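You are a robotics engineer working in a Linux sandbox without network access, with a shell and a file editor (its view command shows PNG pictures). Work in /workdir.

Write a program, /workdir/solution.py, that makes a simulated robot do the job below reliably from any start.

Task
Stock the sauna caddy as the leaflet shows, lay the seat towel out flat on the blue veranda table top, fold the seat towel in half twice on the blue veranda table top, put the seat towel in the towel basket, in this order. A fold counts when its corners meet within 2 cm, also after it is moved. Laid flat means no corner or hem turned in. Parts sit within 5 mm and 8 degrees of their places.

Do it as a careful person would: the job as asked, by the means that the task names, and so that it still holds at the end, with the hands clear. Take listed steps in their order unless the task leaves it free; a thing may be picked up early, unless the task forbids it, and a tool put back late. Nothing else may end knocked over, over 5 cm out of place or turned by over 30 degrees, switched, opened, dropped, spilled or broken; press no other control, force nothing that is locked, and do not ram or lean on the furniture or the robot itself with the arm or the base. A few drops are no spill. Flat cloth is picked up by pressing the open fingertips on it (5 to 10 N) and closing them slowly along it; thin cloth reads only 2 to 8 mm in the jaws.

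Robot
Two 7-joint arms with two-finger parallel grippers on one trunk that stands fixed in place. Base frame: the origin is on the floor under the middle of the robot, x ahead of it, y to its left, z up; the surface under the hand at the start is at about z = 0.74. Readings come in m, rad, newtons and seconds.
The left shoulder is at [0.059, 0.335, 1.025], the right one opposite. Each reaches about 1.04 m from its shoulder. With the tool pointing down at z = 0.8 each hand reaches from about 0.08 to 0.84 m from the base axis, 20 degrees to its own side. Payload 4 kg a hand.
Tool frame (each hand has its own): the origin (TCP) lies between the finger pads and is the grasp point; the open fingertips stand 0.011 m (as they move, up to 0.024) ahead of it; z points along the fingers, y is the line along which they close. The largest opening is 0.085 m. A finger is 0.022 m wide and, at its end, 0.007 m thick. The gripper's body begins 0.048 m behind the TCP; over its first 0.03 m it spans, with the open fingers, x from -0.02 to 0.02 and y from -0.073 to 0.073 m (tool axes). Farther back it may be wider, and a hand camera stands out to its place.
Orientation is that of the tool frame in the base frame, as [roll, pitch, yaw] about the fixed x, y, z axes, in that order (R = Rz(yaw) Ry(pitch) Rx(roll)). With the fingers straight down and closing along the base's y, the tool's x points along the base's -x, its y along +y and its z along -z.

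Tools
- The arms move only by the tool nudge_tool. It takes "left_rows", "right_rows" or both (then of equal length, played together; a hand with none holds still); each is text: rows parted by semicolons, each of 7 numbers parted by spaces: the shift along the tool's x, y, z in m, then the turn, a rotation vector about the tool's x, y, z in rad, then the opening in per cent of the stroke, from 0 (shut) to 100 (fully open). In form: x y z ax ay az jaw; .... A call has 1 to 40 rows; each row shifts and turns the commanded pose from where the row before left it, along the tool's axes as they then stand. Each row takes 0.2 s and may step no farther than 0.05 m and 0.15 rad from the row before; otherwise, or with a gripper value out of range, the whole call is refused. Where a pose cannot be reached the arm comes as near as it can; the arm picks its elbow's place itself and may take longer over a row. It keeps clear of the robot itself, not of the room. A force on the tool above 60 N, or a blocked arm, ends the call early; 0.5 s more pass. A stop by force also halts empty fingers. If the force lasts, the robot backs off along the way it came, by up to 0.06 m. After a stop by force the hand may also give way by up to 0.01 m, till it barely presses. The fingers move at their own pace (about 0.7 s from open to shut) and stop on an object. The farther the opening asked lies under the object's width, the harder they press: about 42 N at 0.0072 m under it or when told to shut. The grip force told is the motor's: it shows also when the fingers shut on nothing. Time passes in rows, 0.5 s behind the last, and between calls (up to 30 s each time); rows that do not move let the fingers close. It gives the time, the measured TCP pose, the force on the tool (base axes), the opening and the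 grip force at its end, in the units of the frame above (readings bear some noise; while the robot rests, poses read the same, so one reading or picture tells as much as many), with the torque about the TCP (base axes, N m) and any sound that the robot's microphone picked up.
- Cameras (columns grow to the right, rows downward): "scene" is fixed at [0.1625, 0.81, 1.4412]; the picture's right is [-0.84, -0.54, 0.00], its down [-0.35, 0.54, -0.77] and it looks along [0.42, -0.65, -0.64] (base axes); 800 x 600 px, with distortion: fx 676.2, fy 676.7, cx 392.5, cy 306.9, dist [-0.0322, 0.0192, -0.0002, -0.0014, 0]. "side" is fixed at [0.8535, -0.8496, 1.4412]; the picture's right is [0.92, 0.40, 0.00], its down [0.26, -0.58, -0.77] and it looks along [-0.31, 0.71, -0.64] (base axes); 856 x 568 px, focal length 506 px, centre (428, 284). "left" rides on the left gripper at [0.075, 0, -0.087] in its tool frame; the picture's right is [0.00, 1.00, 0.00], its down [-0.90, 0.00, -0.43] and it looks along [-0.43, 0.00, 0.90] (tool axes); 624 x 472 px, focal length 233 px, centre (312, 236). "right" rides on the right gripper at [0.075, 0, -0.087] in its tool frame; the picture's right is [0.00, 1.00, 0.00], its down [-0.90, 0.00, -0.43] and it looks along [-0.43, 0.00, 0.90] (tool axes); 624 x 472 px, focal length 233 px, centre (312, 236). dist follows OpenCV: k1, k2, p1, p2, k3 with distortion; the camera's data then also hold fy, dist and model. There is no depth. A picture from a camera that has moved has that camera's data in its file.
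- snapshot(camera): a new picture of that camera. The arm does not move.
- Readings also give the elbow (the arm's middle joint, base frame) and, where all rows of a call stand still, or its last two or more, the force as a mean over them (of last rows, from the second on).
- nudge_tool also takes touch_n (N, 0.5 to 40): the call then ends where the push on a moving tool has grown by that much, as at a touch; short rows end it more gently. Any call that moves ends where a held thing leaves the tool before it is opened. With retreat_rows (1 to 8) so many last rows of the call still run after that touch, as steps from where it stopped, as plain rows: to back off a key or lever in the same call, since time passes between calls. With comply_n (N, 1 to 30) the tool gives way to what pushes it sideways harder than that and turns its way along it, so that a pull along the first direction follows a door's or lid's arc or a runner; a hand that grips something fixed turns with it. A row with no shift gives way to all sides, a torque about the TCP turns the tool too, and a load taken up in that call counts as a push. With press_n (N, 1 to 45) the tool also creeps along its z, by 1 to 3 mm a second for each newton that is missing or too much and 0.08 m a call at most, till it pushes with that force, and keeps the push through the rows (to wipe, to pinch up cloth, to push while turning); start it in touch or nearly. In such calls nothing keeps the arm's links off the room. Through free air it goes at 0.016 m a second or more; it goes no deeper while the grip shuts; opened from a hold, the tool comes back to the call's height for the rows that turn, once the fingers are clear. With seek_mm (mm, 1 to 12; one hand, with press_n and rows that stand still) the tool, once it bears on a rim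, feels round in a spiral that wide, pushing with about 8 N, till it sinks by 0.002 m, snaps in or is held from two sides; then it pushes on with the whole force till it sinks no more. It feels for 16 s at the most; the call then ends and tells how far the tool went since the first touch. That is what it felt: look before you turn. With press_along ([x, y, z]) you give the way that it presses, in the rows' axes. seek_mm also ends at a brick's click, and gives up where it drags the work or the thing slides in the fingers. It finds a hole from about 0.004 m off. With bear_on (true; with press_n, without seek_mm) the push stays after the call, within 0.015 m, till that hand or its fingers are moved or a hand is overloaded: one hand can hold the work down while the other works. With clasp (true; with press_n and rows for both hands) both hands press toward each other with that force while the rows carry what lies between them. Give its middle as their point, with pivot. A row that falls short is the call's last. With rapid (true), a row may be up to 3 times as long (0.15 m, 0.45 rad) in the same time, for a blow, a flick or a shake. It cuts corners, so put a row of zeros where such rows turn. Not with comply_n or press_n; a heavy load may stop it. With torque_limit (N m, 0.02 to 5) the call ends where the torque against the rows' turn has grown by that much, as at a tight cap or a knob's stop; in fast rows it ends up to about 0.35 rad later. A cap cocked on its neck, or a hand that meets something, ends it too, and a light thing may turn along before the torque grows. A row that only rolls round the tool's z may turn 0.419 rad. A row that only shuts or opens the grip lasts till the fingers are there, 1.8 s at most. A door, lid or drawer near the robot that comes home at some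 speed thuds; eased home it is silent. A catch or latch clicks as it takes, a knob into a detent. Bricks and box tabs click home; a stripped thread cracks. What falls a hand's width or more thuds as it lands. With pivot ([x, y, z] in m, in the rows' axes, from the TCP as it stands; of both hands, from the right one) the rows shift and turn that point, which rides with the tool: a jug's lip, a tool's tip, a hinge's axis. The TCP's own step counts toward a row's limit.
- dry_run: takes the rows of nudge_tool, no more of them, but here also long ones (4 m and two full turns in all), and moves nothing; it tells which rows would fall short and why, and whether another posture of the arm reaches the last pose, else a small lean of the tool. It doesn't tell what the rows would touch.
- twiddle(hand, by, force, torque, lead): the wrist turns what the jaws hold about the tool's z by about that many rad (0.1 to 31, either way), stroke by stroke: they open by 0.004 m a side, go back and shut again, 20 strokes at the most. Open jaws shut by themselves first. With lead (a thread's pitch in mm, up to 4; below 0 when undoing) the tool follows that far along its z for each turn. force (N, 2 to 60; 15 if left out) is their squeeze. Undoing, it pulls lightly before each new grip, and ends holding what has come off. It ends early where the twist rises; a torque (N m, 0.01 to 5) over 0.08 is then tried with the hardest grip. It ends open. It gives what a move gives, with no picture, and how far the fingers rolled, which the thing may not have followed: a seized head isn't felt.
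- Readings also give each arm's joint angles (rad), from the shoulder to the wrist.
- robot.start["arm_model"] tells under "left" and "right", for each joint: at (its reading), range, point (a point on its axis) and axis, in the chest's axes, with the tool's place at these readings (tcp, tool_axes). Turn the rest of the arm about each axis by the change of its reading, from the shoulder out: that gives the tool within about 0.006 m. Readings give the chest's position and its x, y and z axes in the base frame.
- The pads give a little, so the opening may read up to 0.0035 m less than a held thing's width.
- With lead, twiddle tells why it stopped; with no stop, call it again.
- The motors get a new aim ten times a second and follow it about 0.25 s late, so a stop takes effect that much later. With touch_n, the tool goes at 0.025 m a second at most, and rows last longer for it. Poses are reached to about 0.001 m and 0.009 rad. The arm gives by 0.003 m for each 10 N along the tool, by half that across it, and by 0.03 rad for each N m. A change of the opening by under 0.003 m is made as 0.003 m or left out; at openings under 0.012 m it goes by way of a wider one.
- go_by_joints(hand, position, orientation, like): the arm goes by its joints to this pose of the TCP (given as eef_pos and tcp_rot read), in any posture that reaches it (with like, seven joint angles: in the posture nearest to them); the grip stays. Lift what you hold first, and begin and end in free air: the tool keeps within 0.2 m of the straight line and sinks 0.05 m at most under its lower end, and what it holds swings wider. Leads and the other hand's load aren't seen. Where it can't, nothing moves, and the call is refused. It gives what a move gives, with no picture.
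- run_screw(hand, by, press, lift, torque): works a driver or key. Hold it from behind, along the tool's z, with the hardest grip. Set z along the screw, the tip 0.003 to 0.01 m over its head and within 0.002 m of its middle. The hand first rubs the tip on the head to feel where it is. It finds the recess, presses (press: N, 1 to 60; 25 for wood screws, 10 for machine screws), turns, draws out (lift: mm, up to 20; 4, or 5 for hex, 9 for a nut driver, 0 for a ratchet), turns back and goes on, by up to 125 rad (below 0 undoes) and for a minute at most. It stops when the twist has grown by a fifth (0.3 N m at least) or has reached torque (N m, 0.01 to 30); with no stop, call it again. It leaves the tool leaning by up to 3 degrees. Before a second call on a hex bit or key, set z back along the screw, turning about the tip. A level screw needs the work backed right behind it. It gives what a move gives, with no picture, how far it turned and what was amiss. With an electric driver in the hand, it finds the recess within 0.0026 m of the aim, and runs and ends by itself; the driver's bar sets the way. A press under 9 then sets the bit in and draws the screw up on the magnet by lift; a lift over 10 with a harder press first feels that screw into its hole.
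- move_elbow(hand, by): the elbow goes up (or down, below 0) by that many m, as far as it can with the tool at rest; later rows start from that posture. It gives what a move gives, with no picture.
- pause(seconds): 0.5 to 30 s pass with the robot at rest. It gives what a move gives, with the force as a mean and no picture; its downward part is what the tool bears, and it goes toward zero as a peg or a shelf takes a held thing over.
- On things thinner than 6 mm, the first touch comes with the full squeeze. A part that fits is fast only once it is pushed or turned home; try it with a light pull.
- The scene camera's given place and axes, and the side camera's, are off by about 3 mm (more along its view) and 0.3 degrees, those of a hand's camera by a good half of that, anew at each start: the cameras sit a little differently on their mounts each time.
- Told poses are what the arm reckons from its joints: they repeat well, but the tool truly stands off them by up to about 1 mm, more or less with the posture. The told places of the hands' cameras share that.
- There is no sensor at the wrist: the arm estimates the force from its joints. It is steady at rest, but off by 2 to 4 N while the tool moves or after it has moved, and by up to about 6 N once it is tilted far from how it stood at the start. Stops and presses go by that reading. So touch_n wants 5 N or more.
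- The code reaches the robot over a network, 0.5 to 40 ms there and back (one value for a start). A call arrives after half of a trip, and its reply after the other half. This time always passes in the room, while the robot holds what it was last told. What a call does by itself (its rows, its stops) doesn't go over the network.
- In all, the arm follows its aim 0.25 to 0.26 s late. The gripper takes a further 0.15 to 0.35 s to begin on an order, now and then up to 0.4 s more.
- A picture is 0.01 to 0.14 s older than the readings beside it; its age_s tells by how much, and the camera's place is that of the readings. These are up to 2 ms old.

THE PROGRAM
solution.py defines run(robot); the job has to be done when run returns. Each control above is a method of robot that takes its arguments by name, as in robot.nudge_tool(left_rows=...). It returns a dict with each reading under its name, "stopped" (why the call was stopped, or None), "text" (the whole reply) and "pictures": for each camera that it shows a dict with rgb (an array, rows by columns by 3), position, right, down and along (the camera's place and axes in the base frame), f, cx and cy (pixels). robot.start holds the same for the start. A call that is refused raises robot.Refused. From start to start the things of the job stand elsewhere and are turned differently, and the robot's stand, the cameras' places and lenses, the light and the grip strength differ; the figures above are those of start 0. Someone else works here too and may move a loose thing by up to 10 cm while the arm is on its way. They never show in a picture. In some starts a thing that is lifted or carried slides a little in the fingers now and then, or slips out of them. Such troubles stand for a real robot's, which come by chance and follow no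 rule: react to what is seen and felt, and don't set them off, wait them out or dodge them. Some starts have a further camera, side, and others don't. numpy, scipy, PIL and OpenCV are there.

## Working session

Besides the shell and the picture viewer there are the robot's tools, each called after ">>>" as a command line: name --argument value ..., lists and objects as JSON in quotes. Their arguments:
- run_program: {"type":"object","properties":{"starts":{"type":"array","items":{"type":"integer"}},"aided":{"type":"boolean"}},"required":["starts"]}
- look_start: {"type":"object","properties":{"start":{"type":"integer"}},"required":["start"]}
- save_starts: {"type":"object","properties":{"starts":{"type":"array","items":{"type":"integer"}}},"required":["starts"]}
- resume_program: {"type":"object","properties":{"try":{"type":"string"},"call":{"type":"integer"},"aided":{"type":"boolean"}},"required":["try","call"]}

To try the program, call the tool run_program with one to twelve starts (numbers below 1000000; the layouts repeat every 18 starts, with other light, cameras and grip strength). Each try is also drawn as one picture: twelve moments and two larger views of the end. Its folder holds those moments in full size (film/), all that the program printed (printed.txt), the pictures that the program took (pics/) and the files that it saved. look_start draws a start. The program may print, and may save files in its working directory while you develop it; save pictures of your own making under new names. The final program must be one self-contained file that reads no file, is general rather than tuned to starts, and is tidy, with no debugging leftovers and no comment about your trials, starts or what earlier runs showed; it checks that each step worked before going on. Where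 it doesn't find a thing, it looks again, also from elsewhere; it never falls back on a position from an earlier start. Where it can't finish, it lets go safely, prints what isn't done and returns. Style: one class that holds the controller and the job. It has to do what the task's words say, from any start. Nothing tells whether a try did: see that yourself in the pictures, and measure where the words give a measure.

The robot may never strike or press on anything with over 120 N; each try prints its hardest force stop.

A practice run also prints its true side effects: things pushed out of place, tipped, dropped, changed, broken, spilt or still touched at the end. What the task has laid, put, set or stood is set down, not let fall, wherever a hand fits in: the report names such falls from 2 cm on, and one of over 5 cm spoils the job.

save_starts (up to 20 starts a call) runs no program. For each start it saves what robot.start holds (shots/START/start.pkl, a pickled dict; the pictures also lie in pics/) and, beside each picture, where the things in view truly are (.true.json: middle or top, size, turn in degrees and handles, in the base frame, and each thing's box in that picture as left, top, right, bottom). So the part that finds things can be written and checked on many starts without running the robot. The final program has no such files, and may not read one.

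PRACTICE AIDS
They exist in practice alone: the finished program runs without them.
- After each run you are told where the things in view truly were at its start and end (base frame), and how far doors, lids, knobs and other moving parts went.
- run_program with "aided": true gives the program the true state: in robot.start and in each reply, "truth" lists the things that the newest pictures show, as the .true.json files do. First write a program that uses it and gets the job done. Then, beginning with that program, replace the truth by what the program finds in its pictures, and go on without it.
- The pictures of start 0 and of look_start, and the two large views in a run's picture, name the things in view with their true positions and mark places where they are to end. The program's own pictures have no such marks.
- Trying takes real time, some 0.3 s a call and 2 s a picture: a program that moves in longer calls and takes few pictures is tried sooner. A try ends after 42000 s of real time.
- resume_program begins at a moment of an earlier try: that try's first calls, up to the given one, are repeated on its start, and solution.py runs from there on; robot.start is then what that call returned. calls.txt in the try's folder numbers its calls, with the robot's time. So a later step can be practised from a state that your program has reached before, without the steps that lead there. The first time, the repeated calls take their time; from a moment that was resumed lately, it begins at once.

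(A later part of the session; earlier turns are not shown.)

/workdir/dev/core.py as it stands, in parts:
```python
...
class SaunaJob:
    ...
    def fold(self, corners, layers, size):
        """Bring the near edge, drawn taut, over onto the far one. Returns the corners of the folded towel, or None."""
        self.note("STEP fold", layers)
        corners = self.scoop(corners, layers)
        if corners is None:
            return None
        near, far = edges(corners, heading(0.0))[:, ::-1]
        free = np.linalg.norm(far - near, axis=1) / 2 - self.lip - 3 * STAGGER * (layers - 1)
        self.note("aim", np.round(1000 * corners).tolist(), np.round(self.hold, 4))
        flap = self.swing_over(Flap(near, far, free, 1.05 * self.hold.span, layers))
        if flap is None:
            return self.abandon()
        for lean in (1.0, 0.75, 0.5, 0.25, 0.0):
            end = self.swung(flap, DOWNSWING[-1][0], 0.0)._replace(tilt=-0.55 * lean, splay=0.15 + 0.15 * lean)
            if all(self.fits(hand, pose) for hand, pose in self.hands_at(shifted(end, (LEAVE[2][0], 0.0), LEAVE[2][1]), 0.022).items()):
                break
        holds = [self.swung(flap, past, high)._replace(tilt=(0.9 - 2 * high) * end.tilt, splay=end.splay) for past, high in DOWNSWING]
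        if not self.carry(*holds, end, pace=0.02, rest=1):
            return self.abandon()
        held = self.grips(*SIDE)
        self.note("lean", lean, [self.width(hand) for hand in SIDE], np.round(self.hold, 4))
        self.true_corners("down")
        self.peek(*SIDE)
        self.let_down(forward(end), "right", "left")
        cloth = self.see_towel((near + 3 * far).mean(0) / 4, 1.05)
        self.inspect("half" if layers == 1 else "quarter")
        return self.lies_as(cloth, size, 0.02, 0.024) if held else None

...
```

>>> run_program --starts '[0,4,99,101,92,93,105,109,114,118,121,122]' --aided true

```text
start 0: the program ran to its end; ended at 1540 s after 789 calls; force stops 0; side effects: none; picture: runs/150_start0/film.png
truly, at the start (base frame, m): sauna caddy middle [0.624, 0.397, 0.751], turned -97.0 degrees; brown scent bottle middle [0.557, 0.236, 0.785], turned -179.0 degrees; green scent bottle middle [0.739, 0.134, 0.785], turned -42.0 degrees; grey scent bottle middle [0.589, 0.069, 0.785], turned 160.0 degrees; foot balm pot middle [0.453, 0.125, 0.766], turned 87.0 degrees; round yellow soap middle [0.47, -0.024, 0.758], turned 64.0 degrees; round bath brush middle [0.493, 0.202, 0.773], turned 22.0 degrees; berry cordial can middle [0.609, 0.159, 0.786], turned -103.0 degrees; berry cordial can middle [0.716, 0.054, 0.786], turned 119.0 degrees; seat towel middle [0.546, -0.115, 0.759], its own corners [[0.556, -0.01, 0.741], [0.611, -0.158, 0.741], [0.492, -0.231, 0.742], [0.447, -0.064, 0.756]], 27% lying open; blue veranda table top top [0.72, -0.05, 0.74], turned -90.0 degrees; towel basket top [0.595, -0.42, 0.745], turned -90.0 degrees; towel basket middle [0.595, -0.42, 0.76], turned -90.0 degrees
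truly, at the end (base frame, m): sauna caddy middle [0.624, 0.397, 0.751], turned -97.0 degrees; brown scent bottle middle [0.669, 0.426, 0.793], turned -171.0 degrees; green scent bottle middle [0.664, 0.357, 0.793], turned -71.0 degrees; grey scent bottle middle [0.593, 0.436, 0.793], turned 159.0 degrees; foot balm pot middle [0.585, 0.365, 0.774], turned 86.0 degrees; round yellow soap middle [0.519, 0.446, 0.766], turned 64.0 degrees; round bath brush middle [0.51, 0.376, 0.781], turned 23.0 degrees; berry cordial can middle [0.738, 0.346, 0.794], turned -31.0 degrees; berry cordial can middle [0.749, 0.417, 0.794], turned 118.0 degrees; seat towel middle [0.585, -0.422, 0.751], its own corners [[0.503, -0.499, 0.758], [0.489, -0.503, 0.756], [0.497, -0.505, 0.763], [0.498, -0.497, 0.753]], 24% lying open; blue veranda table top top [0.72, -0.05, 0.74], turned -90.0 degrees; towel basket top [0.595, -0.42, 0.745], turned -90.0 degrees; towel basket middle [0.595, -0.42, 0.76], turned -90.0 degrees
Not done: fold it again; put it in the basket

start 4: the program did not end by itself; ended at 1976 s after 952 calls; force stops 0; side effects: none; picture: runs/150_start4/film.png
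truly, at the start (base frame, m): sauna caddy middle [0.492, 0.472, 0.751], turned 64.0 degrees; brown scent bottle middle [0.674, 0.213, 0.785], turned 88.0 degrees; green scent bottle middle [0.622, 0.141, 0.785], turned -108.0 degrees; grey scent bottle middle [0.534, 0.16, 0.785], turned 113.0 degrees; foot balm pot middle [0.396, 0.123, 0.766], turned 169.0 degrees; round yellow soap middle [0.348, 0.047, 0.758], turned -174.0 degrees; round bath brush middle [0.362, 0.207, 0.773], turned -112.0 degrees; berry cordial can middle [0.523, 0.257, 0.786], turned -95.0 degrees; berry cordial can middle [0.642, 0.049, 0.786], turned -125.0 degrees; seat towel middle [0.446, -0.065, 0.759], its own corners [[0.456, 0.04, 0.741], [0.511, -0.108, 0.741], [0.392, -0.18, 0.742], [0.347, -0.013, 0.756]], 27% lying open; blue veranda table top top [0.62, 0.0, 0.74], turned -90.0 degrees; towel basket top [0.488, -0.379, 0.745], turned -107.0 degrees; towel basket middle [0.488, -0.379, 0.76], turned -107.0 degrees; sauna caddy leaflet middle [0.845, 0.383, 0.873], turned -89.0 degrees
truly, at the end (base frame, m): sauna caddy middle [0.492, 0.472, 0.751], turned 64.0 degrees; brown scent bottle middle [0.439, 0.459, 0.793], turned 57.0 degrees; green scent bottle middle [0.469, 0.525, 0.793], turned -3.0 degrees; grey scent bottle middle [0.508, 0.426, 0.793], turned 113.0 degrees; foot balm pot middle [0.539, 0.487, 0.774], turned 169.0 degrees; round yellow soap middle [0.578, 0.391, 0.766], turned -174.0 degrees; round bath brush middle [0.608, 0.455, 0.781], turned -112.0 degrees; berry cordial can middle [0.4, 0.556, 0.794], turned -162.0 degrees; berry cordial can middle [0.37, 0.495, 0.794], turned -125.0 degrees; seat towel middle [0.483, 0.044, 0.742], its own corners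 [[0.313, -0.169, 0.742], [0.33, 0.254, 0.759], [0.654, 0.254, 0.741], [0.624, -0.157, 0.75]], 96% lying open; blue veranda table top top [0.62, 0.0, 0.74], turned -90.0 degrees; towel basket top [0.488, -0.379, 0.745], turned -107.0 degrees; towel basket middle [0.488, -0.379, 0.76], turned -107.0 degrees; sauna caddy leaflet middle [0.845, 0.383, 0.873], turned -89.0 degrees

start 99: the program did not end by itself; ended at 1894 s after 945 calls; force stops 0; side effects: seat towel is still touched; picture: runs/150_start99/film.png
truly, at the start (base frame, m): sauna caddy middle [0.526, 0.373, 0.751], turned -91.0 degrees; brown scent bottle middle [0.524, 0.252, 0.785], turned -102.0 degrees; green scent bottle middle [0.686, 0.256, 0.785], turned -153.0 degrees; grey scent bottle middle [0.479, 0.152, 0.785], turned 40.0 degrees; foot balm pot middle [0.612, 0.245, 0.766], turned 69.0 degrees; round yellow soap middle [0.387, 0.031, 0.758], turned -149.0 degrees; round bath brush middle [0.582, 0.158, 0.773], turned 125.0 degrees; berry cordial can middle [0.648, -0.005, 0.786], turned 55.0 degrees; berry cordial can middle [0.666, 0.103, 0.786], turned -114.0 degrees; seat towel middle [0.496, -0.065, 0.759], its own corners [[0.506, 0.04, 0.741], [0.561, -0.108, 0.741], [0.442, -0.18, 0.742], [0.397, -0.013, 0.756]], 27% lying open; blue veranda table top top [0.67, 0.0, 0.74], turned -90.0 degrees; towel basket top [0.51, -0.346, 0.745], turned -94.0 degrees; towel basket middle [0.51, -0.346, 0.76], turned -94.0 degrees; sauna caddy leaflet middle [0.895, 0.328, 0.873], turned -89.0 degrees
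truly, at the end (base frame, m): sauna caddy middle [0.526, 0.373, 0.751], turned -91.0 degrees; brown scent bottle middle [0.569, 0.407, 0.793], turned -79.0 degrees; green scent bottle middle [0.57, 0.337, 0.793], turned -116.0 degrees; grey scent bottle middle [0.492, 0.409, 0.793], turned 40.0 degrees; foot balm pot middle [0.491, 0.338, 0.774], turned 90.0 degrees; round yellow soap middle [0.416, 0.409, 0.766], turned -148.0 degrees; round bath brush middle [0.415, 0.339, 0.781], turned 125.0 degrees; berry cordial can middle [0.643, 0.334, 0.794], turned -29.0 degrees; berry cordial can middle [0.647, 0.405, 0.794], turned -114.0 degrees; seat towel middle [0.564, 0.087, 0.746], its own corners [[0.705, 0.264, 0.749], [0.671, -0.089, 0.745], [0.413, -0.127, 0.741], [0.47, 0.223, 0.768]], 72% lying open; blue veranda table top top [0.67, 0.0, 0.74], turned -90.0 degrees; towel basket top [0.51, -0.346, 0.745], turned -94.0 degrees; sauna caddy leaflet middle [0.895, 0.328, 0.873], turned -89.0 degrees; towel basket middle [0.51, -0.346, 0.76], turned -94.0 degrees

start 101: the program ran to its end; ended at 2098 s after 1052 calls; force stops 0; side effects: none; picture: runs/150_start101/film.png
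truly, at the start (base frame, m): sauna caddy middle [0.518, 0.431, 0.751], turned -89.0 degrees; brown scent bottle middle [0.473, 0.252, 0.785], turned -10.0 degrees; green scent bottle middle [0.456, 0.053, 0.785], turned 76.0 degrees; grey scent bottle middle [0.583, 0.137, 0.785], turned 20.0 degrees; foot balm pot middle [0.299, 0.191, 0.766], turned 135.0 degrees; round yellow soap middle [0.364, 0.019, 0.758], turned -65.0 degrees; round bath brush middle [0.482, 0.18, 0.773], turned -59.0 degrees; berry cordial can middle [0.591, 0.212, 0.786], turned 46.0 degrees; berry cordial can middle [0.641, -0.006, 0.786], turned 26.0 degrees; seat towel middle [0.446, -0.115, 0.759], its own corners [[0.456, -0.01, 0.741], [0.511, -0.158, 0.741], [0.392, -0.231, 0.742], [0.347, -0.064, 0.756]], 27% lying open; blue veranda table top top [0.62, -0.05, 0.74], turned -90.0 degrees; towel basket top [0.537, -0.43, 0.745], turned -114.0 degrees; towel basket middle [0.537, -0.43, 0.76], turned -114.0 degrees; sauna caddy leaflet middle [0.83, 0.223, 0.873], turned -95.0 degrees
truly, at the end (base frame, m): sauna caddy middle [0.518, 0.431, 0.751], turned -89.0 degrees; brown scent bottle middle [0.558, 0.467, 0.793], turned -33.0 degrees; green scent bottle middle [0.561, 0.397, 0.793], turned 31.0 degrees; grey scent bottle middle [0.483, 0.467, 0.793], turned 19.0 degrees; foot balm pot middle [0.484, 0.396, 0.774], turned 135.0 degrees; round yellow soap middle [0.405, 0.464, 0.766], turned -93.0 degrees; round bath brush middle [0.407, 0.394, 0.781], turned -47.0 degrees; berry cordial can middle [0.637, 0.469, 0.794], turned 46.0 degrees; berry cordial can middle [0.639, 0.4, 0.794], turned -8.0 degrees; seat towel middle [0.532, -0.427, 0.75], its own corners [[0.405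, -0.462, 0.751], [0.432, -0.447, 0.748], [0.412, -0.459, 0.748], [0.424, -0.472, 0.765]], 26% lying open; blue veranda table top top [0.62, -0.05, 0.74], turned -90.0 degrees; towel basket top [0.537, -0.43, 0.745], turned -114.0 degrees; towel basket middle [0.537, -0.43, 0.76], turned -114.0 degrees
Not done: fold it again; put it in the basket

start 92: the program did not end by itself; ended at 2241 s after 1191 calls; force stops 0; side effects: seat towel is still touched; picture: runs/150_start92/film.png
truly, at the start (base frame, m): sauna caddy middle [0.458, 0.451, 0.751], turned -72.0 degrees; brown scent bottle middle [0.56, 0.113, 0.785], turned 12.0 degrees; green scent bottle middle [0.623, 0.137, 0.785], turned -70.0 degrees; grey scent bottle middle [0.398, 0.045, 0.785], turned -65.0 degrees; foot balm pot middle [0.278, 0.171, 0.766], turned 80.0 degrees; round yellow soap middle [0.312, 0.008, 0.758], turned 90.0 degrees; round bath brush middle [0.351, 0.142, 0.773], turned 159.0 degrees; berry cordial can middle [0.452, 0.179, 0.786], turned 37.0 degrees; berry cordial can middle [0.546, 0.035, 0.786], turned 141.0 degrees; seat towel middle [0.396, -0.115, 0.759], its own corners [[0.406, -0.01, 0.741], [0.461, -0.158, 0.741], [0.342, -0.23, 0.742], [0.297, -0.063, 0.756]], 27% lying open; blue veranda table top top [0.57, -0.05, 0.74], turned -90.0 degrees; towel basket top [0.52, -0.409, 0.745], turned -95.0 degrees; sauna caddy leaflet middle [0.767, 0.287, 0.873], turned -89.0 degrees; towel basket middle [0.52, -0.409, 0.76], turned -95.0 degrees
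truly, at the end (base frame, m): sauna caddy middle [0.458, 0.451, 0.751], turned -72.0 degrees; brown scent bottle middle [0.488, 0.499, 0.793], turned 27.0 degrees; green scent bottle middle [0.51, 0.431, 0.793], turned -78.0 degrees; grey scent bottle middle [0.414, 0.474, 0.793], turned -27.0 degrees; foot balm pot middle [0.436, 0.407, 0.774], turned 89.0 degrees; round yellow soap middle [0.341, 0.451, 0.766], turned 89.0 degrees; round bath brush middle [0.362, 0.383, 0.781], turned 159.0 degrees; berry cordial can middle [0.56, 0.524, 0.794], turned 33.0 degrees; berry cordial can middle [0.583, 0.457, 0.794], turned -171.0 degrees; seat towel middle [0.641, -0.413, 0.917], its own corners [[0.632, -0.471, 1.018], [0.632, -0.494, 1.012], [0.63, -0.495, 1.011], [0.633, -0.471, 1.024]], 6% lying open; blue veranda table top top [0.57, -0.05, 0.74], turned -90.0 degrees; towel basket top [0.52, -0.409, 0.745], turned -95.0 degrees; towel basket middle [0.52, -0.409, 0.76], turned -95.0 degrees

start 93: the program ran to its end; ended at 1691 s after 796 calls; force stops 0; side effects: none; picture: runs/150_start93/film.png
truly, at the start (base frame, m): sauna caddy middle [0.473, 0.561, 0.751], turned 115.0 degrees; brown scent bottle middle [0.479, 0.303, 0.785], turned 155.0 degrees; green scent bottle middle [0.588, 0.142, 0.785], turned 103.0 degrees; grey scent bottle middle [0.608, 0.213, 0.785], turned -35.0 degrees; foot balm pot middle [0.351, 0.342, 0.766], turned 102.0 degrees; round yellow soap middle [0.411, 0.202, 0.758], turned -47.0 degrees; round bath brush middle [0.508, 0.208, 0.773], turned 154.0 degrees; berry cordial can middle [0.285, 0.179, 0.786], turned 116.0 degrees; berry cordial can middle [0.569, 0.308, 0.786], turned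 21.0 degrees; seat towel middle [0.446, 0.035, 0.759], its own corners [[0.456, 0.14, 0.741], [0.511, -0.008, 0.741], [0.392, -0.08, 0.742], [0.347, 0.087, 0.756]], 27% lying open; blue veranda table top top [0.62, 0.1, 0.74], turned -90.0 degrees; towel basket top [0.465, -0.278, 0.745], turned -90.0 degrees; sauna caddy leaflet middle [0.825, 0.49, 0.873], turned -81.0 degrees; towel basket middle [0.465, -0.278, 0.76], turned -90.0 degrees
truly, at the end (base frame, m): sauna caddy middle [0.473, 0.561, 0.751], turned 115.0 degrees; brown scent bottle middle [0.446, 0.511, 0.793], turned 167.0 degrees; green scent bottle middle [0.419, 0.575, 0.793], turned 97.0 degrees; grey scent bottle middle [0.518, 0.545, 0.793], turned -97.0 degrees; foot balm pot middle [0.488, 0.606, 0.774], turned 103.0 degrees; round yellow soap middle [0.588, 0.576, 0.766], turned -47.0 degrees; round bath brush middle [0.558, 0.639, 0.781], turned 161.0 degrees; berry cordial can middle [0.348, 0.543, 0.794], turned 78.0 degrees; berry cordial can middle [0.379, 0.479, 0.794], turned 21.0 degrees; seat towel middle [0.546, 0.123, 0.75], its own corners [[0.549, 0.333, 0.744], [0.505, -0.062, 0.742], [0.607, -0.052, 0.77], [0.567, 0.271, 0.767]], 30% lying open; blue veranda table top top [0.62, 0.1, 0.74], turned -90.0 degrees; towel basket top [0.465, -0.278, 0.745], turned -90.0 degrees; towel basket middle [0.465, -0.278, 0.76], turned -90.0 degrees
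Not done: fold it once; fold it again; put it in the basket

start 105: the program did not end by itself; ended at 1859 s after 912 calls; force stops 0; side effects: seat towel is still touched; picture: runs/150_start105/film.png
truly, at the start (base frame, m): sauna caddy middle [0.574, 0.432, 0.751], turned 130.0 degrees; brown scent bottle middle [0.452, 0.006, 0.785], turned 74.0 degrees; green scent bottle middle [0.684, -0.064, 0.785], turned 176.0 degrees; grey scent bottle middle [0.457, 0.066, 0.785], turned 70.0 degrees; foot balm pot middle [0.464, 0.151, 0.766], turned 89.0 degrees; round yellow soap middle [0.558, 0.054, 0.758], turned -31.0 degrees; round bath brush middle [0.597, 0.217, 0.773], turned -114.0 degrees; berry cordial can middle [0.685, 0.188, 0.786], turned -30.0 degrees; berry cordial can middle [0.657, 0.086, 0.786], turned -31.0 degrees; seat towel middle [0.546, -0.115, 0.759], its own corners [[0.556, -0.01, 0.741], [0.611, -0.158, 0.741], [0.492, -0.23, 0.742], [0.447, -0.063, 0.756]], 27% lying open; blue veranda table top top [0.72, -0.05, 0.74], turned -90.0 degrees; towel basket top [0.59, -0.4, 0.745], turned -96.0 degrees; towel basket middle [0.59, -0.4, 0.76], turned -96.0 degrees; sauna caddy leaflet middle [0.884, 0.228, 0.873], turned -94.0 degrees
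truly, at the end (base frame, m): sauna caddy middle [0.574, 0.432, 0.751], turned 130.0 degrees; brown scent bottle middle [0.566, 0.377, 0.793], turned 81.0 degrees; green scent bottle middle [0.52, 0.43, 0.793], turned 101.0 degrees; grey scent bottle middle [0.624, 0.426, 0.793], turned 70.0 degrees; foot balm pot middle [0.579, 0.481, 0.774], turned 89.0 degrees; round yellow soap middle [0.683, 0.477, 0.766], turned -31.0 degrees; round bath brush middle [0.637, 0.531, 0.781], turned -113.0 degrees; berry cordial can middle [0.461, 0.382, 0.794], turned -83.0 degrees; berry cordial can middle [0.506, 0.328, 0.794], turned -31.0 degrees; seat towel middle [0.465, -0.131, 0.756], its own corners [[0.439, 0.004, 0.744], [0.42, -0.171, 0.791], [0.67, -0.172, 0.754], [0.41, -0.121, 0.745]], 18% lying open; blue veranda table top top [0.72, -0.05, 0.74], turned -90.0 degrees; towel basket top [0.59, -0.4, 0.745], turned -96.0 degrees; towel basket middle [0.59, -0.4, 0.76], turned -96.0 degrees; sauna caddy leaflet middle [0.884, 0.228, 0.873], turned -94.0 degrees

start 109: the program ran to its end; ended at 1927 s after 993 calls; force stops 0; side effects: none; picture: runs/150_start109/film.png
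truly, at the start (base frame, m): sauna caddy middle [0.561, 0.389, 0.751], turned -28.0 degrees; brown scent bottle middle [0.429, -0.008, 0.785], turned 22.0 degrees; green scent bottle middle [0.731, 0.097, 0.785], turned 148.0 degrees; grey scent bottle middle [0.512, 0.038, 0.785], turned -38.0 degrees; foot balm pot middle [0.36, 0.183, 0.766], turned 151.0 degrees; round yellow soap middle [0.371, 0.062, 0.758], turned -112.0 degrees; round bath brush middle [0.584, 0.117, 0.773], turned 130.0 degrees; berry cordial can middle [0.466, 0.115, 0.786], turned -96.0 degrees; berry cordial can middle [0.605, 0.026, 0.786], turned -14.0 degrees; seat towel middle [0.497, -0.165, 0.759], its own corners [[0.506, -0.06, 0.741], [0.561, -0.208, 0.741], [0.442, -0.28, 0.742], [0.397, -0.113, 0.756]], 27% lying open; blue veranda table top top [0.67, -0.1, 0.74], turned -90.0 degrees; towel basket top [0.617, -0.441, 0.745], turned -89.0 degrees; towel basket middle [0.617, -0.441, 0.76], turned -89.0 degrees
truly, at the end (base frame, m): sauna caddy middle [0.561, 0.389, 0.751], turned -28.0 degrees; brown scent bottle middle [0.551, 0.445, 0.793], turned 52.0 degrees; green scent bottle middle [0.612, 0.41, 0.793], turned 58.0 degrees; grey scent bottle middle [0.514, 0.375, 0.793], turned -38.0 degrees; foot balm pot middle [0.576, 0.342, 0.774], turned 151.0 degrees; round yellow soap middle [0.478, 0.308, 0.766], turned -113.0 degrees; round bath brush middle [0.54, 0.274, 0.781], turned 129.0 degrees; berry cordial can middle [0.588, 0.512, 0.794], turned -96.0 degrees; berry cordial can middle [0.648, 0.479, 0.794], turned -13.0 degrees; seat towel middle [0.618, -0.439, 0.75], its own corners [[0.508, -0.515, 0.75], [0.519, -0.521, 0.755], [0.516, -0.517, 0.749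], [0.523, -0.52, 0.756]], 26% lying open; blue veranda table top top [0.67, -0.1, 0.74], turned -90.0 degrees; towel basket top [0.617, -0.441, 0.745], turned -89.0 degrees
Not done: fold it again; put it in the basket

start 114: the program ran to its end; ended at 1928 s after 1020 calls; force stops 0; side effects: none; picture: runs/150_start114/film.png
truly, at the start (base frame, m): sauna caddy middle [0.452, 0.451, 0.751], turned -91.0 degrees; brown scent bottle middle [0.365, 0.175, 0.785], turned -151.0 degrees; green scent bottle middle [0.666, 0.126, 0.785], turned 7.0 degrees; grey scent bottle middle [0.395, 0.267, 0.785], turned -158.0 degrees; foot balm pot middle [0.291, 0.272, 0.766], turned -63.0 degrees; round yellow soap middle [0.266, 0.156, 0.758], turned 153.0 degrees; round bath brush middle [0.615, 0.046, 0.773], turned -133.0 degrees; berry cordial can middle [0.445, 0.151, 0.786], turned 104.0 degrees; berry cordial can middle [0.474, 0.237, 0.786], turned 122.0 degrees; seat towel middle [0.396, -0.065, 0.759], its own corners [[0.406, 0.04, 0.741], [0.461, -0.108, 0.741], [0.342, -0.181, 0.742], [0.297, -0.014, 0.756]], 27% lying open; blue veranda table top top [0.57, 0.0, 0.74], turned -90.0 degrees; towel basket top [0.546, -0.383, 0.745], turned -81.0 degrees; towel basket middle [0.546, -0.383, 0.76], turned -81.0 degrees; sauna caddy leaflet middle [0.769, 0.408, 0.873], turned -90.0 degrees
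truly, at the end (base frame, m): sauna caddy middle [0.452, 0.451, 0.751], turned -91.0 degrees; brown scent bottle middle [0.495, 0.484, 0.793], turned -46.0 degrees; green scent bottle middle [0.493, 0.414, 0.793], turned -68.0 degrees; grey scent bottle middle [0.419, 0.486, 0.793], turned -158.0 degrees; foot balm pot middle [0.416, 0.415, 0.774], turned -62.0 degrees; round yellow soap middle [0.341, 0.488, 0.766], turned 152.0 degrees; round bath brush middle [0.338, 0.418, 0.781], turned -133.0 degrees; berry cordial can middle [0.573, 0.482, 0.794], turned 104.0 degrees; berry cordial can middle [0.571, 0.411, 0.794], turned 24.0 degrees; seat towel middle [0.548, -0.385, 0.749], its own corners [[0.459, -0.481, 0.749], [0.461, -0.46, 0.757], [0.459, -0.474, 0.761], [0.458, -0.482, 0.746]], 26% lying open; blue veranda table top top [0.57, 0.0, 0.74], turned -90.0 degrees; towel basket top [0.546, -0.383, 0.745], turned -81.0 degrees; towel basket middle [0.546, -0.383, 0.76], turned -81.0 degrees
Not done: fold it again; put it in the basket

start 118: the program ran to its end; ended at 2118 s after 1037 calls; force stops 0; side effects: none; picture: runs/150_start118/film.png
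truly, at the start (base frame, m): sauna caddy middle [0.497, 0.561, 0.751], turned -101.0 degrees; brown scent bottle middle [0.639, 0.393, 0.785], turned -139.0 degrees; green scent bottle middle [0.591, 0.295, 0.785], turned -108.0 degrees; grey scent bottle middle [0.402, 0.164, 0.785], turned -139.0 degrees; foot balm pot middle [0.525, 0.304, 0.766], turned 79.0 degrees; round yellow soap middle [0.324, 0.155, 0.758], turned 179.0 degrees; round bath brush middle [0.399, 0.316, 0.773], turned -123.0 degrees; berry cordial can middle [0.545, 0.378, 0.786], turned -71.0 degrees; berry cordial can middle [0.608, 0.161, 0.786], turned -18.0 degrees; seat towel middle [0.465, 0.054, 0.761], its own corners [[0.468, 0.169, 0.741], [0.53, 0.02, 0.741], [0.432, -0.065, 0.741], [0.409, 0.116, 0.743]], 24% lying open; blue veranda table top top [0.62, 0.1, 0.74], turned -90.0 degrees; towel basket top [0.557, -0.292, 0.745], turned -90.0 degrees; sauna caddy leaflet middle [0.821, 0.381, 0.873], turned -93.0 degrees
truly, at the end (base frame, m): sauna caddy middle [0.497, 0.561, 0.751], turned -101.0 degrees; brown scent bottle middle [0.548, 0.587, 0.793], turned -124.0 degrees; green scent bottle middle [0.533, 0.517, 0.793], turned -122.0 degrees; grey scent bottle middle [0.472, 0.602, 0.793], turned -139.0 degrees; foot balm pot middle [0.459, 0.534, 0.774], turned 77.0 degrees; round yellow soap middle [0.396, 0.617, 0.766], turned 180.0 degrees; round bath brush middle [0.383, 0.548, 0.781], turned -123.0 degrees; berry cordial can middle [0.609, 0.503, 0.794], turned -71.0 degrees; berry cordial can middle [0.623, 0.571, 0.794], turned -17.0 degrees; seat towel middle [0.503, 0.106, 0.745], its own corners [[0.679, 0.299, 0.741], [0.621, -0.121, 0.746], [0.308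, -0.058, 0.745], [0.415, 0.267, 0.75]], 82% lying open; blue veranda table top top [0.62, 0.1, 0.74], turned -90.0 degrees; towel basket top [0.557, -0.292, 0.745], turned -90.0 degrees; towel basket middle [0.557, -0.292, 0.76], turned -90.0 degrees
Not done: lay the towel flat; fold it once; fold it again; put it in the basket

start 121: the program ran to its end; ended at 1670 s after 820 calls; force stops 0; side effects: none; picture: runs/150_start121/film.png
truly, at the start (base frame, m): sauna caddy middle [0.469, 0.4, 0.751], turned -133.0 degrees; brown scent bottle middle [0.507, 0.04, 0.785], turned 161.0 degrees; green scent bottle middle [0.582, 0.121, 0.785], turned 81.0 degrees; grey scent bottle middle [0.321, 0.067, 0.785], turned -54.0 degrees; foot balm pot middle [0.421, 0.08, 0.766], turned 163.0 degrees; round yellow soap middle [0.677, -0.012, 0.758], turned 124.0 degrees; round bath brush middle [0.423, 0.152, 0.773], turned -106.0 degrees; berry cordial can middle [0.507, 0.168, 0.786], turned 170.0 degrees; berry cordial can middle [0.59, 0.054, 0.786], turned -85.0 degrees; seat towel middle [0.446, -0.115, 0.759], its own corners [[0.456, -0.01, 0.741], [0.511, -0.158, 0.741], [0.392, -0.23, 0.742], [0.347, -0.063, 0.756]], 27% lying open; blue veranda table top top [0.62, -0.05, 0.74], turned -90.0 degrees; towel basket top [0.441, -0.391, 0.745], turned -91.0 degrees; towel basket middle [0.441, -0.391, 0.76], turned -91.0 degrees; sauna caddy leaflet middle [0.825, 0.271, 0.873], turned -86.0 degrees
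truly, at the end (base frame, m): sauna caddy middle [0.469, 0.4, 0.751], turned -133.0 degrees; brown scent bottle middle [0.526, 0.397, 0.793], turned -147.0 degrees; green scent bottle middle [0.477, 0.345, 0.793], turned -85.0 degrees; grey scent bottle middle [0.468, 0.448, 0.793], turned -46.0 degrees; foot balm pot middle [0.419, 0.397, 0.774], turned -174.0 degrees; round yellow soap middle [0.411, 0.501, 0.766], turned 123.0 degrees; round bath brush middle [0.363, 0.45, 0.781], turned -106.0 degrees; berry cordial can middle [0.581, 0.344, 0.794], turned 169.0 degrees; berry cordial can middle [0.533, 0.293, 0.794], turned -85.0 degrees; seat towel middle [0.489, -0.028, 0.76], its own corners [[0.567, 0.146, 0.745], [0.483, -0.119, 0.741], [0.562, -0.074, 0.741], [0.54, -0.027, 0.745]], 20% lying open; blue veranda table top top [0.62, -0.05, 0.74], turned -90.0 degrees; towel basket top [0.441, -0.391, 0.745], turned -91.0 degrees; towel basket middle [0.441, -0.391, 0.76], turned -91.0 degrees
Not done: fold it once; fold it again; put it in the basket

start 122: the program ran to its end; ended at 1856 s after 886 calls; force stops 0; side effects: none; picture: runs/150_start122/film.png
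truly, at the start (base frame, m): sauna caddy middle [0.52, 0.503, 0.751], turned -80.0 degrees; brown scent bottle middle [0.558, 0.367, 0.785], turned -152.0 degrees; green scent bottle middle [0.593, 0.263, 0.785], turned 4.0 degrees; grey scent bottle middle [0.653, 0.175, 0.785], turned 31.0 degrees; foot balm pot middle [0.509, 0.163, 0.766], turned 122.0 degrees; round yellow soap middle [0.37, 0.152, 0.758], turned 21.0 degrees; round bath brush middle [0.489, 0.252, 0.773], turned -124.0 degrees; berry cordial can middle [0.578, 0.078, 0.786], turned -172.0 degrees; berry cordial can middle [0.694, 0.084, 0.786], turned 26.0 degrees; seat towel middle [0.446, -0.015, 0.759], its own corners [[0.456, 0.09, 0.741], [0.511, -0.058, 0.741], [0.392, -0.131, 0.742], [0.347, 0.036, 0.756]], 27% lying open; blue veranda table top top [0.62, 0.05, 0.74], turned -90.0 degrees; towel basket top [0.586, -0.29, 0.745], turned -92.0 degrees; towel basket middle [0.586, -0.29, 0.76], turned -92.0 degrees
truly, at the end (base frame, m): sauna caddy middle [0.52, 0.503, 0.751], turned -80.0 degrees; brown scent bottle middle [0.556, 0.545, 0.793], turned -137.0 degrees; green scent bottle middle [0.567, 0.477, 0.793], turned -79.0 degrees; grey scent bottle middle [0.48, 0.533, 0.793], turned 30.0 degrees; foot balm pot middle [0.492, 0.463, 0.774], turned 115.0 degrees; round yellow soap middle [0.404, 0.519, 0.766], turned 22.0 degrees; round bath brush middle [0.416, 0.45, 0.781], turned -123.0 degrees; berry cordial can middle [0.632, 0.558, 0.794], turned -171.0 degrees; berry cordial can middle [0.645, 0.489, 0.794], turned -27.0 degrees; seat towel middle [0.562, 0.096, 0.749], its own corners [[0.593, 0.273, 0.768], [0.563, -0.057, 0.779], [0.564, -0.113, 0.741], [0.518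, 0.263, 0.741]], 35% lying open; blue veranda table top top [0.62, 0.05, 0.74], turned -90.0 degrees; towel basket top [0.586, -0.29, 0.745], turned -92.0 degrees; towel basket middle [0.586, -0.29, 0.76], turned -92.0 degrees
Not done: fold it once; fold it again; put it in the basket
```

```bash
cd /workdir; for d in runs/150_*; do echo "== $d"; grep -E "scooped \[0|chewed|==|mismatch|STEP fold|FORCED|TROUBLE|STOCKED" $d/log.txt | grep -v "C scooped" | sed -E 's/^\[[0-9]+ v[0-9]+ t([0-9]+) r[0-9]+\] /\1:/; s/ None//; s/(mismatch [0-9]\.[0-9]{2})[0-9]*/\1/; s/STEP fold /F/; s/scooped //; s/== //; s/^[0-9]+:([^FS])/\1/' | tr '\n' ' ' | sed -E 's/ ([0-9]+:F1)/\n   \1/g'; echo; done
```

```text
== runs/150_start0
245:STOCKED 1
   479:F1 [0.0015, 0.0019] half [ 3. 10.] half [ 1. 10.] 563:F2 [0.0025, 0.0025] quarter 11 moved 11 mismatch 0.32 [0.0031, 0.0043] [0.0028, 0.0031] [0.0087, 0.0071] chewed left 0.0084 chewed left 0.0081 chewed left 0.0065 stowed 90 mismatch 2.70
   1297:F1 [0.0015, 0.0015] half [10. 14.] half [ 8. 12.] 1377:F2 [0.0028, 0.0025] quarter 26 moved 24 mismatch 0.63 [0.004, 0.004] stowed 14 mismatch 2.70 
== runs/150_start101
391:STOCKED 1
   566:F1 [0.0016, 0.0016] half [ 3. 10.] half [7. 9.] 654:F2 [0.0024, 0.0024] quarter 17 moved 17 mismatch 0.47 [0.004, 0.004] stowed 15 mismatch 2.70
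   1100:F1 [0.0016, 0.002] half [ 7. 17.] half [ 6. 17.] 1182:F2 [0.0024, 0.0024] quarter 22 moved 23 mismatch 0.47 [0.004, 0.0052] stowed 21 mismatch 2.70
   1789:F1 [0.0016, 0.0016] half [ 7. 16.] half [ 8. 16.] 1877:F2 [0.0012, 0.0024] [0.0016, 0.0016] [0.0028, 0.0056] quarter 36 moved 35 mismatch 0.92 [0.008, 0.0044] chewed left 0.006 stowed 31 mismatch 1.66 
== runs/150_start105
218:STOCKED 1
   548:F1 [0.0019, 0.0017] half [ 8. 11.] half [ 8. 11.] 629:F2 [0.0024, 0.0024] quarter 8 moved 9 mismatch 0.37 [0.0041, 0.0041] stowed 12 mismatch 2.70
   1208:F1 [0.0017, 0.0019] half [ 2. 11.] half [ 3. 11.] 1316:F2 [0.0024, 0.0065] chewed right 0.0 [0.0029, 0.0055] quarter 36 moved 35 mismatch 1.44 
== runs/150_start109
204:STOCKED 1
   445:F1 [0.0015, 0.0015] half [3. 7.] half [3. 5.] 530:F2 [0.0024, 0.0024] quarter 7 moved 7 mismatch 0.59 [0.0039, 0.0039] stowed 5 mismatch 2.70
   972:F1 [0.0015, 0.0021] half [ 6. 32.] half [ 6. 31.] 1058:F2 [0.0024, 0.0024] quarter 20 moved 20 mismatch 0.83 [0.0039, 0.0045] stowed 25 mismatch 1.66
   1682:F1 [0.0015, 0.0015] half [11. 24.] half [12. 23.] 1767:F2 [0.0024, 0.0027] quarter 25 moved 24 mismatch 0.95 [0.0039, 0.0048] stowed 16 mismatch 2.70 
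== runs/150_start114
201:STOCKED 1
   424:F1 [0.002, 0.002] half [2. 7.] half [2. 7.] 510:F2 [0.0024, 0.0027] quarter 18 moved 18 mismatch 0.85 [0.0044, 0.0056] stowed 20 mismatch 1.37
   954:F1 [0.0016, 0.002] half [ 8. 21.] half [7. 8.] 1030:F2 [0.0027, 0.0024] quarter 13 moved 12 mismatch 0.34 [0.004, 0.0044] stowed 12 mismatch 2.70
   1709:F1 [0.002, 0.002] half [11. 18.] half [11. 18.] 1788:F2 [0.0027, 0.0027] quarter 27 moved 27 mismatch 0.78 [0.0044, 0.0056] stowed 24 mismatch 1.66 
== runs/150_start118
221:STOCKED 1
   502:F1 [0.0016, 0.0016]
   688:F1 [0.0007, 0.0016] [0.0, 0.0016] [0.0, 0.0016]
   1034:F1 [0.0, 0.0016] [0.0, 0.0021] [0.0021, 0.0021] 
== runs/150_start121
349:STOCKED 1
   1006:F1 [0.0017, 0.0017] half [ 5. 10.] half [ 5. 10.] 1087:F2 [0.0023, 0.0023] quarter 16 moved 15 mismatch 0.92 [0.0099, 0.0041] chewed left 0.0043 stowed 17 mismatch 1.66
   1596:F1 [0.002, 0.0] [0.0017, 0.0009] 
== runs/150_start122
213:STOCKED 1
   398:F1 [0.0016, 0.002]
   1012:F1 [0.0016, 0.002]
   1230:F1 [0.0, 0.0016] [0.0016, 0.0016]
   1803:F1 [0.0016, 0.002] 
== runs/150_start4
218:STOCKED 1
   481:F1 [0.0015, 0.0015] half [3. 3.] half [2. 4.] 566:F2 [0.0015, 0.0024] [0.0036, 0.0075] chewed right 0.0036 quarter 60 moved 58 mismatch 1.81
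   1022:F1 [0.0012, 0.0027] half [ 9. 38.] 
== runs/150_start92
265:STOCKED 1
   416:F1 [0.0, 0.0022] [0.0, 0.0014] [0.0, 0.0014]
   525:F1 [0.0853, 0.0853] chewed left 0.0 chewed right 0.0 [0.0853, 0.0853] chewed left 0.0 chewed right 0.0 [0.0853, 0.0853] chewed left 0.0 chewed right 0.0
   779:F1 [0.0014, 0.0022] half [4. 5.] half [5. 5.] 857:F2 [0.0029, 0.0025] quarter 14 moved 14 mismatch 0.70 [0.0058, 0.0043] stowed 15 mismatch 1.59
   2042:F1 [0.0014, 0.0115] chewed right 0.0022 half [ 6. 19.] half [ 7. 20.] 2121:F2 [0.0022, 0.0025] quarter 20 moved 22 mismatch 1.24 [0.0043, 0.004] 
== runs/150_start93
505:STOCKED 1
   784:F1 [0.0016, 0.0019]
   924:F1 [0.0019, 0.0016]
   1607:F1 [0.0, 0.0019] [0.0, 0.0016] [0.0019, 0.0016] 
== runs/150_start99
221:STOCKED 1
   570:F1 [0.0016, 0.0016] half [7. 9.] half [6. 7.] 657:F2 [0.0024, 0.0024] quarter 13 moved 15 mismatch 0.50 [0.004, 0.004] stowed 10 mismatch 2.70
   1220:F1 [0.0016, 0.0016] half [ 5. 14.] half [ 5. 14.] 1302:F2 [0.0024, 0.0024] quarter 15 moved 14 mismatch 1.14 [0.004, 0.0048] stowed 14 mismatch 1.66 
```

```bash
cd /workdir; for d in 118 122 93 92; do echo "== $d"; awk '/STEP fold 1/{n++; c=0} n>=1 && n<=2 && c++<14' runs/150_start$d/log.txt | grep -vE "level|C pulled|T round|hems|touch|sheet" | cut -c1-230; done
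```

```text
== 118
[269 v64 t502 r1094] STEP fold 1
[269 v64 t502 r1094] seen [[319.0, 323.0], [343.0, -105.0], [676.0, -85.0], [651.0, 349.0]]
[280 v66 t527 r1144] scooped [0.0016, 0.0016] None
[281 v66 t527 r1145] C scooped [[596, 311, 0], [591, -116, 12], [280, -122, 26], [290, 279, 45]] 0.786
[283 v68 t527 r1146] aim [[264.0, 300.0], [264.0, -128.0], [597.0, -126.0], [597.0, 308.0]] [0.295  0.086  0.02   1.5708 0.3689 0.476  0.     0.    ]
  [284] !! left hand out of reach, approached as far as the arm can: row 3 (row 3: joint 4 at its end (1 is at the shoulder); short by 0.004 m and 0.087 rad)
[288 v68 t542 r1210] HOME left [-0.881, 0.696, -1.899, 1.529, 0.681, 1.812, 2.023]
[289 v68 t547 r1213] HOME right [-0.834, 0.742, -1.932, 1.511, 0.719, 1.864, 1.977]
[356 v82 t688 r1601] STEP fold 1
[356 v82 t688 r1601] seen [[647.0, -102.0], [648.0, 318.0], [314.0, 324.0], [315.0, -111.0]]
[367 v84 t713 r1651] scooped [0.0007, 0.0016] None
[368 v84 t713 r1652] C scooped [[298, 284, 34], [286, -115, 33], [601, -123, 5], [592, 304, 0]] 0.775
[379 v88 t732 r1692] scooped [0.0, 0.0016] None
[380 v88 t732 r1693] C scooped [[306, 272, 23], [288, -117, 33], [600, -123, 5], [586, 305, 0]] 0.774
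== 122
[224 v53 t398 r907] STEP fold 1
[224 v53 t398 r907] seen [[684.0, -108.0], [680.0, 321.0], [347.0, 321.0], [349.0, -108.0]]
[235 v55 t426 r958] scooped [0.0016, 0.002] None
[236 v55 t426 r959] C scooped [[290, 287, 31], [284, -125, 34], [592, -135, 3], [582, 299, 1]] 0.775
[238 v57 t426 r961] aim [[595.0, -132.0], [594.0, 297.0], [261.0, 299.0], [261.0, -130.0]] [0.292  0.0845 0.02   1.5708 0.369  0.467  0.     0.    ]
  [239] !! left hand out of reach, approached as far as the arm can: row 3 (row 3: joint 4 at its end (1 is at the shoulder); short by 0.003 m and 0.052 rad)
[243 v57 t441 r1009] HOME left [-0.871, 0.71, -1.901, 1.517, 0.684, 1.826, 2.019]
[244 v57 t445 r1012] HOME right [-0.862, 0.744, -1.941, 1.529, 0.714, 1.847, 1.984]
[504 v104 t1012 r2419] STEP fold 1
[504 v104 t1012 r2419] seen [[631.0, -132.0], [669.0, 299.0], [342.0, 336.0], [299.0, -94.0]]
[515 v106 t1039 r2465] scooped [0.0016, 0.002] None
[516 v106 t1039 r2466] C scooped [[594, -134, 2], [593, 297, 0], [290, 281, 38], [283, -111, 35]] 0.779
[518 v108 t1039 r2468] aim [[595.0, -135.0], [590.0, 297.0], [261.0, 300.0], [261.0, -131.0]] [0.292  0.0845 0.02   1.5708 0.372  0.467  0.     0.    ]
  [519] !! left hand out of reach, approached as far as the arm can: row 3 (row 3: joint 4 at its end (1 is at the shoulder); short by 0.004 m and 0.087 rad)
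[523 v108 t1054 r2514] HOME left [-0.874, 0.712, -1.906, 1.524, 0.688, 1.824, 2.023]
[524 v108 t1058 r2517] HOME right [-0.862, 0.719, -1.918, 1.527, 0.696, 1.833, 1.995]
== 93
[377 v88 t784 r1533] STEP fold 1
[377 v88 t784 r1533] seen [[320.0, 286.0], [375.0, -143.0], [706.0, -89.0], [649.0, 336.0]]
[388 v90 t809 r1574] scooped [0.0016, 0.0019] None
[389 v90 t809 r1575] C scooped [[596, 293, 0], [595, -134, 0], [286, -136, 30], [287, 268, 41]] 0.782
[391 v92 t809 r1576] aim [[261.0, 288.0], [261.0, -145.0], [597.0, -133.0], [594.0, 296.0]] [0.292  0.0718 0.02   1.5708 0.3727 0.467  0.     0.    ]
  [392] !! left hand out of reach, approached as far as the arm can: row 3 (row 3: joint 4 at its end (1 is at the shoulder); short by 0.003 m and 0.052 rad)
[396 v92 t826 r1636] HOME left [-0.885, 0.698, -1.895, 1.522, 0.677, 1.812, 2.028]
[397 v92 t830 r1639] HOME right [-0.833, 0.773, -1.963, 1.518, 0.738, 1.881, 1.957]
[443 v99 t924 r1857] STEP fold 1
[443 v99 t924 r1857] seen [[303.0, 334.0], [321.0, -99.0], [655.0, -87.0], [635.0, 346.0]]
[454 v101 t951 r1901] scooped [0.0019, 0.0016] None
[455 v101 t951 r1902] C scooped [[289, 279, 40], [286, -117, 26], [597, -132, 0], [594, 299, 0]] 0.781
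[457 v103 t951 r1903] aim [[261.0, 301.0], [261.0, -132.0], [596.0, -134.0], [593.0, 299.0]] [0.292  0.0845 0.02   1.5708 0.3734 0.467  0.     0.    ]
  [458] !! left hand out of reach, approached as far as the arm can: row 3 (row 3: joint 4 at its end (1 is at the shoulder); short by 0.003 m and 0.052 rad)
[462 v103 t965 r1939] HOME left [-0.88, 0.714, -1.923, 1.536, 0.695, 1.822, 2.004]
[463 v103 t969 r1941] HOME right [-0.834, 0.759, -1.943, 1.51, 0.728, 1.873, 1.974]
== 92
[218 v57 t416 r771] STEP fold 1
[218 v57 t416 r771] seen [[236.0, 230.0], [253.0, -199.0], [575.0, -203.0], [569.0, 224.0]]
[229 v59 t440 r807] scooped [0.0, 0.0022] None
[230 v59 t440 r808] C scooped [[243, 232, 0], [239, -189, 37], [546, -222, 5], [569, 202, 0]] 0.778
[241 v63 t455 r842] scooped [0.0, 0.0014] None
[242 v63 t455 r843] C scooped [[239, 231, 0], [238, -183, 39], [545, -222, 5], [569, 202, 0]] 0.78
[284 v73 t525 r983] STEP fold 1
[284 v73 t525 r983] seen [[600.0, -207.0], [599.0, 222.0], [266.0, 230.0], [267.0, -202.0]]
[285 v73 t528 r985] HOME left [1.152, 0.087, 1.183, 1.578, 3.061, -1.529, -0.173]
  [296] !! left hand out of reach, approached as far as the arm can: row 6 (row 6: the arm would meet the robot's body; short by 0.002 m and 0.105 rad)
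[296 v75 t546 r1013] scooped [0.0853, 0.0853] None
[297 v75 t546 r1013] C scooped [[215, 229, 0], [218, -203, 0], [550, -206, 0], [549, 221, 0]] 0.748
  [300] !! left hand out of reach, approached as far as the arm can: row 1 (row 1: the arm would meet the robot's body; short by 0.02 m and 0.087 rad)
  [301] !! left hand out of reach, approached as far as the arm can: row 1 (row 1: the arm would meet the robot's body; short by 0.012 m and 0.087 rad)
  [302] !! left hand out of reach, approached as far as the arm can: row 1 (row 1: the arm would meet the robot's body; short by 0.016 m and 0.087 rad)
[302 v77 t549 r1018] chewed left 0.0
[306 v78 t553 r1021] chewed right 0.0
```

```bash
cd /workdir; diff <(grep -A3 "^SCOOP" dev/core_141.py; sed -n '/def scoop/,/def let_down/p' dev/core_141.py) <(grep -A3 "^SCOOP" dev/core.py; sed -n '/def scoop/,/def let_down/p' dev/core.py); for d in runs/127_* runs/141_*; do echo -n "${d#runs/} f$(grep -oE 'front [0-9.]{5}' $d/log.txt | tail -1 | cut -c7-) "; awk '/STEP fold 1/{on=1} /STEP turn/{on=0} on' $d/log.txt | grep -oE "scooped \[0[^]]*\]|\]\] \[ ?0\.[0-9]+ +-?[0-9.]+" | tr '\n' ' ' | sed 's/scooped //g'; echo; done; sed -n '/\[242 /,/\[284 /p' runs/150_start92/log.txt | cut -c1-170 | grep -vE "touch|level"
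```

```text
1,3c1,3
< SCOOP = np.array([(-12, 14, 60, 0), (-5, 2, 85, 320), (1, -18, 85, 320), *np.linspace((4, -18, 85, 320), (10, 2, 85, 320), 5),
<                   (12, 6, 78, 320), (14, 9, 71, 320), *np.linspace((16, 12, 64, 320), (31, 20, 0, 320), 10), (31, 20, 0, 320)]) / 1000
< UNSCOOP = np.array([(21, 8, 0, 320), (12, 8, 30, 320), (0, 8, 30, 200), (-12, 8, 30, 150), (-12, 14, 60, 0)]) / 1000
---
> SCOOP = np.array([(-12, 8, 60, 0), (-12, 18, 60, 0), (-13, 4, 85, 1), (-14, -18, 85, 1), *np.linspace((-6, -18, 85, 1), (10, 2, 85, 1), 6),
>                   (12, 6, 78, 1), (14, 9, 71, 1), *np.linspace((16, 12, 64, 1), (31, 20, 0, 1), 10), (31, 20, 0, 1)]) / (1000, 1000, 1000, 1)
> UNSCOOP = np.array([(21, 8, 0, 1), (12, 8, 30, 1), (0, 8, 30, 0.6), (-12, 8, 30, 0.4), (-12, 14, 60, 0)]) / (1000, 1000, 1000, 1)
12a13
>         slant = np.clip(0.32 + 3 * (self.front - NEAREST), 0.32, 0.5)
15,17c16,20
<         def hands(edge, inside, lift, gap, tilt):
<             hold = shifted(edge, (inside + gap / 2 * np.sqrt(1 - tilt ** 2)) * forward(edge))
<             return self.hands_at(hold._replace(lift=max(lift, layers * LAYER - max(tilt, 0.0) * gap), tilt=tilt), gap)
---
>         def hands(edge, inside, lift, gap, share):
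>             tilt = share * slant
>             lift, upright = max(lift, layers * LAYER - max(tilt, 0.0) * gap), np.sqrt(1 - tilt ** 2)
>             hold = shifted(edge, (inside - min(lift, 0.0) * tilt / upright + gap / 2 * upright) * forward(edge))
>             return self.hands_at(hold._replace(lift=lift, tilt=tilt), gap)
24c27
<             if not self.slide([hands(Hold(*step), -0.012, 0.0, 0.06, -0.04) for step in np.linspace(start, brink, 6)]):
---
>             if not self.slide([hands(Hold(*step), -0.012, 0.0, 0.06, -0.04 / slant) for step in np.linspace(start, brink, 6)]):
28c31
<             steps = [hands(brink, inside + spare * (inside > 0.002), lift * (1 + spare / 0.04) if lift < 0 else lift, *rest)
---
>             steps = [hands(brink, inside + spare * (inside > -0.01), lift * (1 + spare / 0.04) if lift < 0 else lift, *rest)
34a38,40
>             self.hold = shifted(brink, (SCOOP[-1, 0] + spare, 0.0), SCOOP[-1, 1])._replace(tilt=slant)
>             self.lip = LIP + spare
>             self.uncrumple(layers)
36,37d41
<                 self.hold = shifted(brink, (SCOOP[-1, 0] + spare, 0.0), SCOOP[-1, 1])._replace(tilt=SCOOP[-1, 3])
<                 self.lip = LIP + spare
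127_start72 f0.373 [0.0019, 0.0019] ]] [ 0.6713  0.0009 
127_start73 f0.325 [0.0021, 0.0105] ]] [ 0.6264 -0.0647 
127_start74 f 
127_start75 f0.274 [0.0017, 0.0023] ]] [ 0.5703  0.0922 
127_start77 f0.325 [0.002, 0.002] ]] [ 0.6199  0.0383 
127_start78 f0.226 [0.0021, 0.0021] ]] [ 0.5253  0.036 
127_start80 f0.274 [0.0017, 0.0021] ]] [ 0.5707  0.004 
127_start81 f0.322 [0.002, 0.002] ]] [ 0.6226  0.0604 
127_start83 f 
127_start84 f0.223 [0.002, 0.0023] ]] [ 0.5201  0.0562 [0.0016, 0.0016] ]] [ 0.5235  0.0435 
127_start87 f0.376 [0.0019, 0.0019] ]] [ 0.669  -0.0116 
127_start88 f0.223 [0.0016, 0.0019] ]] [ 0.5222  0.0125 
141_start101 f 
141_start105 f0.376 [0.0017, 0.0019] ]] [0.394  0.0019 
141_start106 f0.226 [0.0019, 0.0019] ]] [0.244  0.0092 
141_start107 f0.277 [0.0019, 0.0015] ]] [0.295  0.086 [0.0122, 0.0019] ]] [0.295  0.086 
141_start90 f0.376 [0.0015, 0.0021] ]] [0.394  0.0054 
141_start92 f0.226 [0.0014, 0.0022] ]] [0.244  0.0239 
141_start93 f0.274 [0.0019, 0.0019] ]] [0.292  0.0845 [0.0019, 0.0019] ]] [0.292  0.0845 
141_start95 f0.325 [0.0016, 0.0019] ]] [0.343  0.0384 
141_start98 f0.274 [0.002, 0.002] ]] [0.292  0.0381 
141_start99 f 
[242 v63 t455 r843] C scooped [[239, 231, 0], [238, -183, 39], [545, -222, 5], [569, 202, 0]] 0.78
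[250 v65 t463 r861] C pulled [[236, 232, 0], [212, -195, 1], [544, -223, 5], [569, 202, 0]] 0.748
[253 v67 t470 r877] scooped [0.0, 0.0014] None
[254 v67 t470 r877] C scooped [[237, 233, 0], [238, -181, 41], [543, -223, 5], [569, 201, 0]] 0.782
[261 v70 t480 r888] T round open 0.98 top 0.748 [[0.237, 0.233, 0.741], [0.214, -0.196, 0.742], [0.543, -0.223, 0.746], [0.569, 0.201, 0.741]]
[261 v70 t480 r888] sheet [  2.   6.   1. -20.] stray 6.3 area 0.987
[261 v70 t480 r888] sheet [  2.   6.   1. -20.] stray 6.3 area 0.987
[261 v70 t480 r888] sheet [  2.   6.   1. -20.] stray 6.3 area 0.987
[261 v70 t480 r888] hems far [([[0.545, -0.222], [0.567, 0.201]], 2.08, 'far'), ([[0.544, -0.18], [0.567, 0.201]], 1.85, 'far'), ([[0.238, 0.23], [0.235, -0.198]], 0.95, 
[261 v70 t480 r888] LAY far keep [1. 0.] 0.33 0.294
[268 v70 t497 r912] shut [(0.0072, [2.2, 0.5, 8.5]), (0.0036, [1.9, -1.8, 7.1])]
[269 v70 t500 r922] eased [0.0025, 0.0025]
[272 v72 t504 r940] hung True [0.0025, 0.0025]
[278 v72 t520 r978] HOME left [1.063, 0.08, 1.089, 1.576, 3.061, -1.527, -0.171]
[280 v72 t522 r979] HOME left [1.145, 0.094, 1.187, 1.58, 3.053, -1.531, -0.157]
[283 v73 t525 r982] T round open 1.0 top 0.749 [[0.266, 0.231, 0.741], [0.269, -0.203, 0.741], [0.601, -0.203, 0.741], [0.6, 0.221, 0.741]]
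[283 v73 t525 r982] sheet [-1.  3.  3.  3.] stray 4.7 area 1.021
[283 v73 t525 r982] sheet [-1.  3.  3.  3.] stray 4.7 area 1.021
[284 v73 t525 r983] C flat [[266, 231, 0], [269, -203, 0], [601, -203, 0], [600, 221, 0]] 0.749
```

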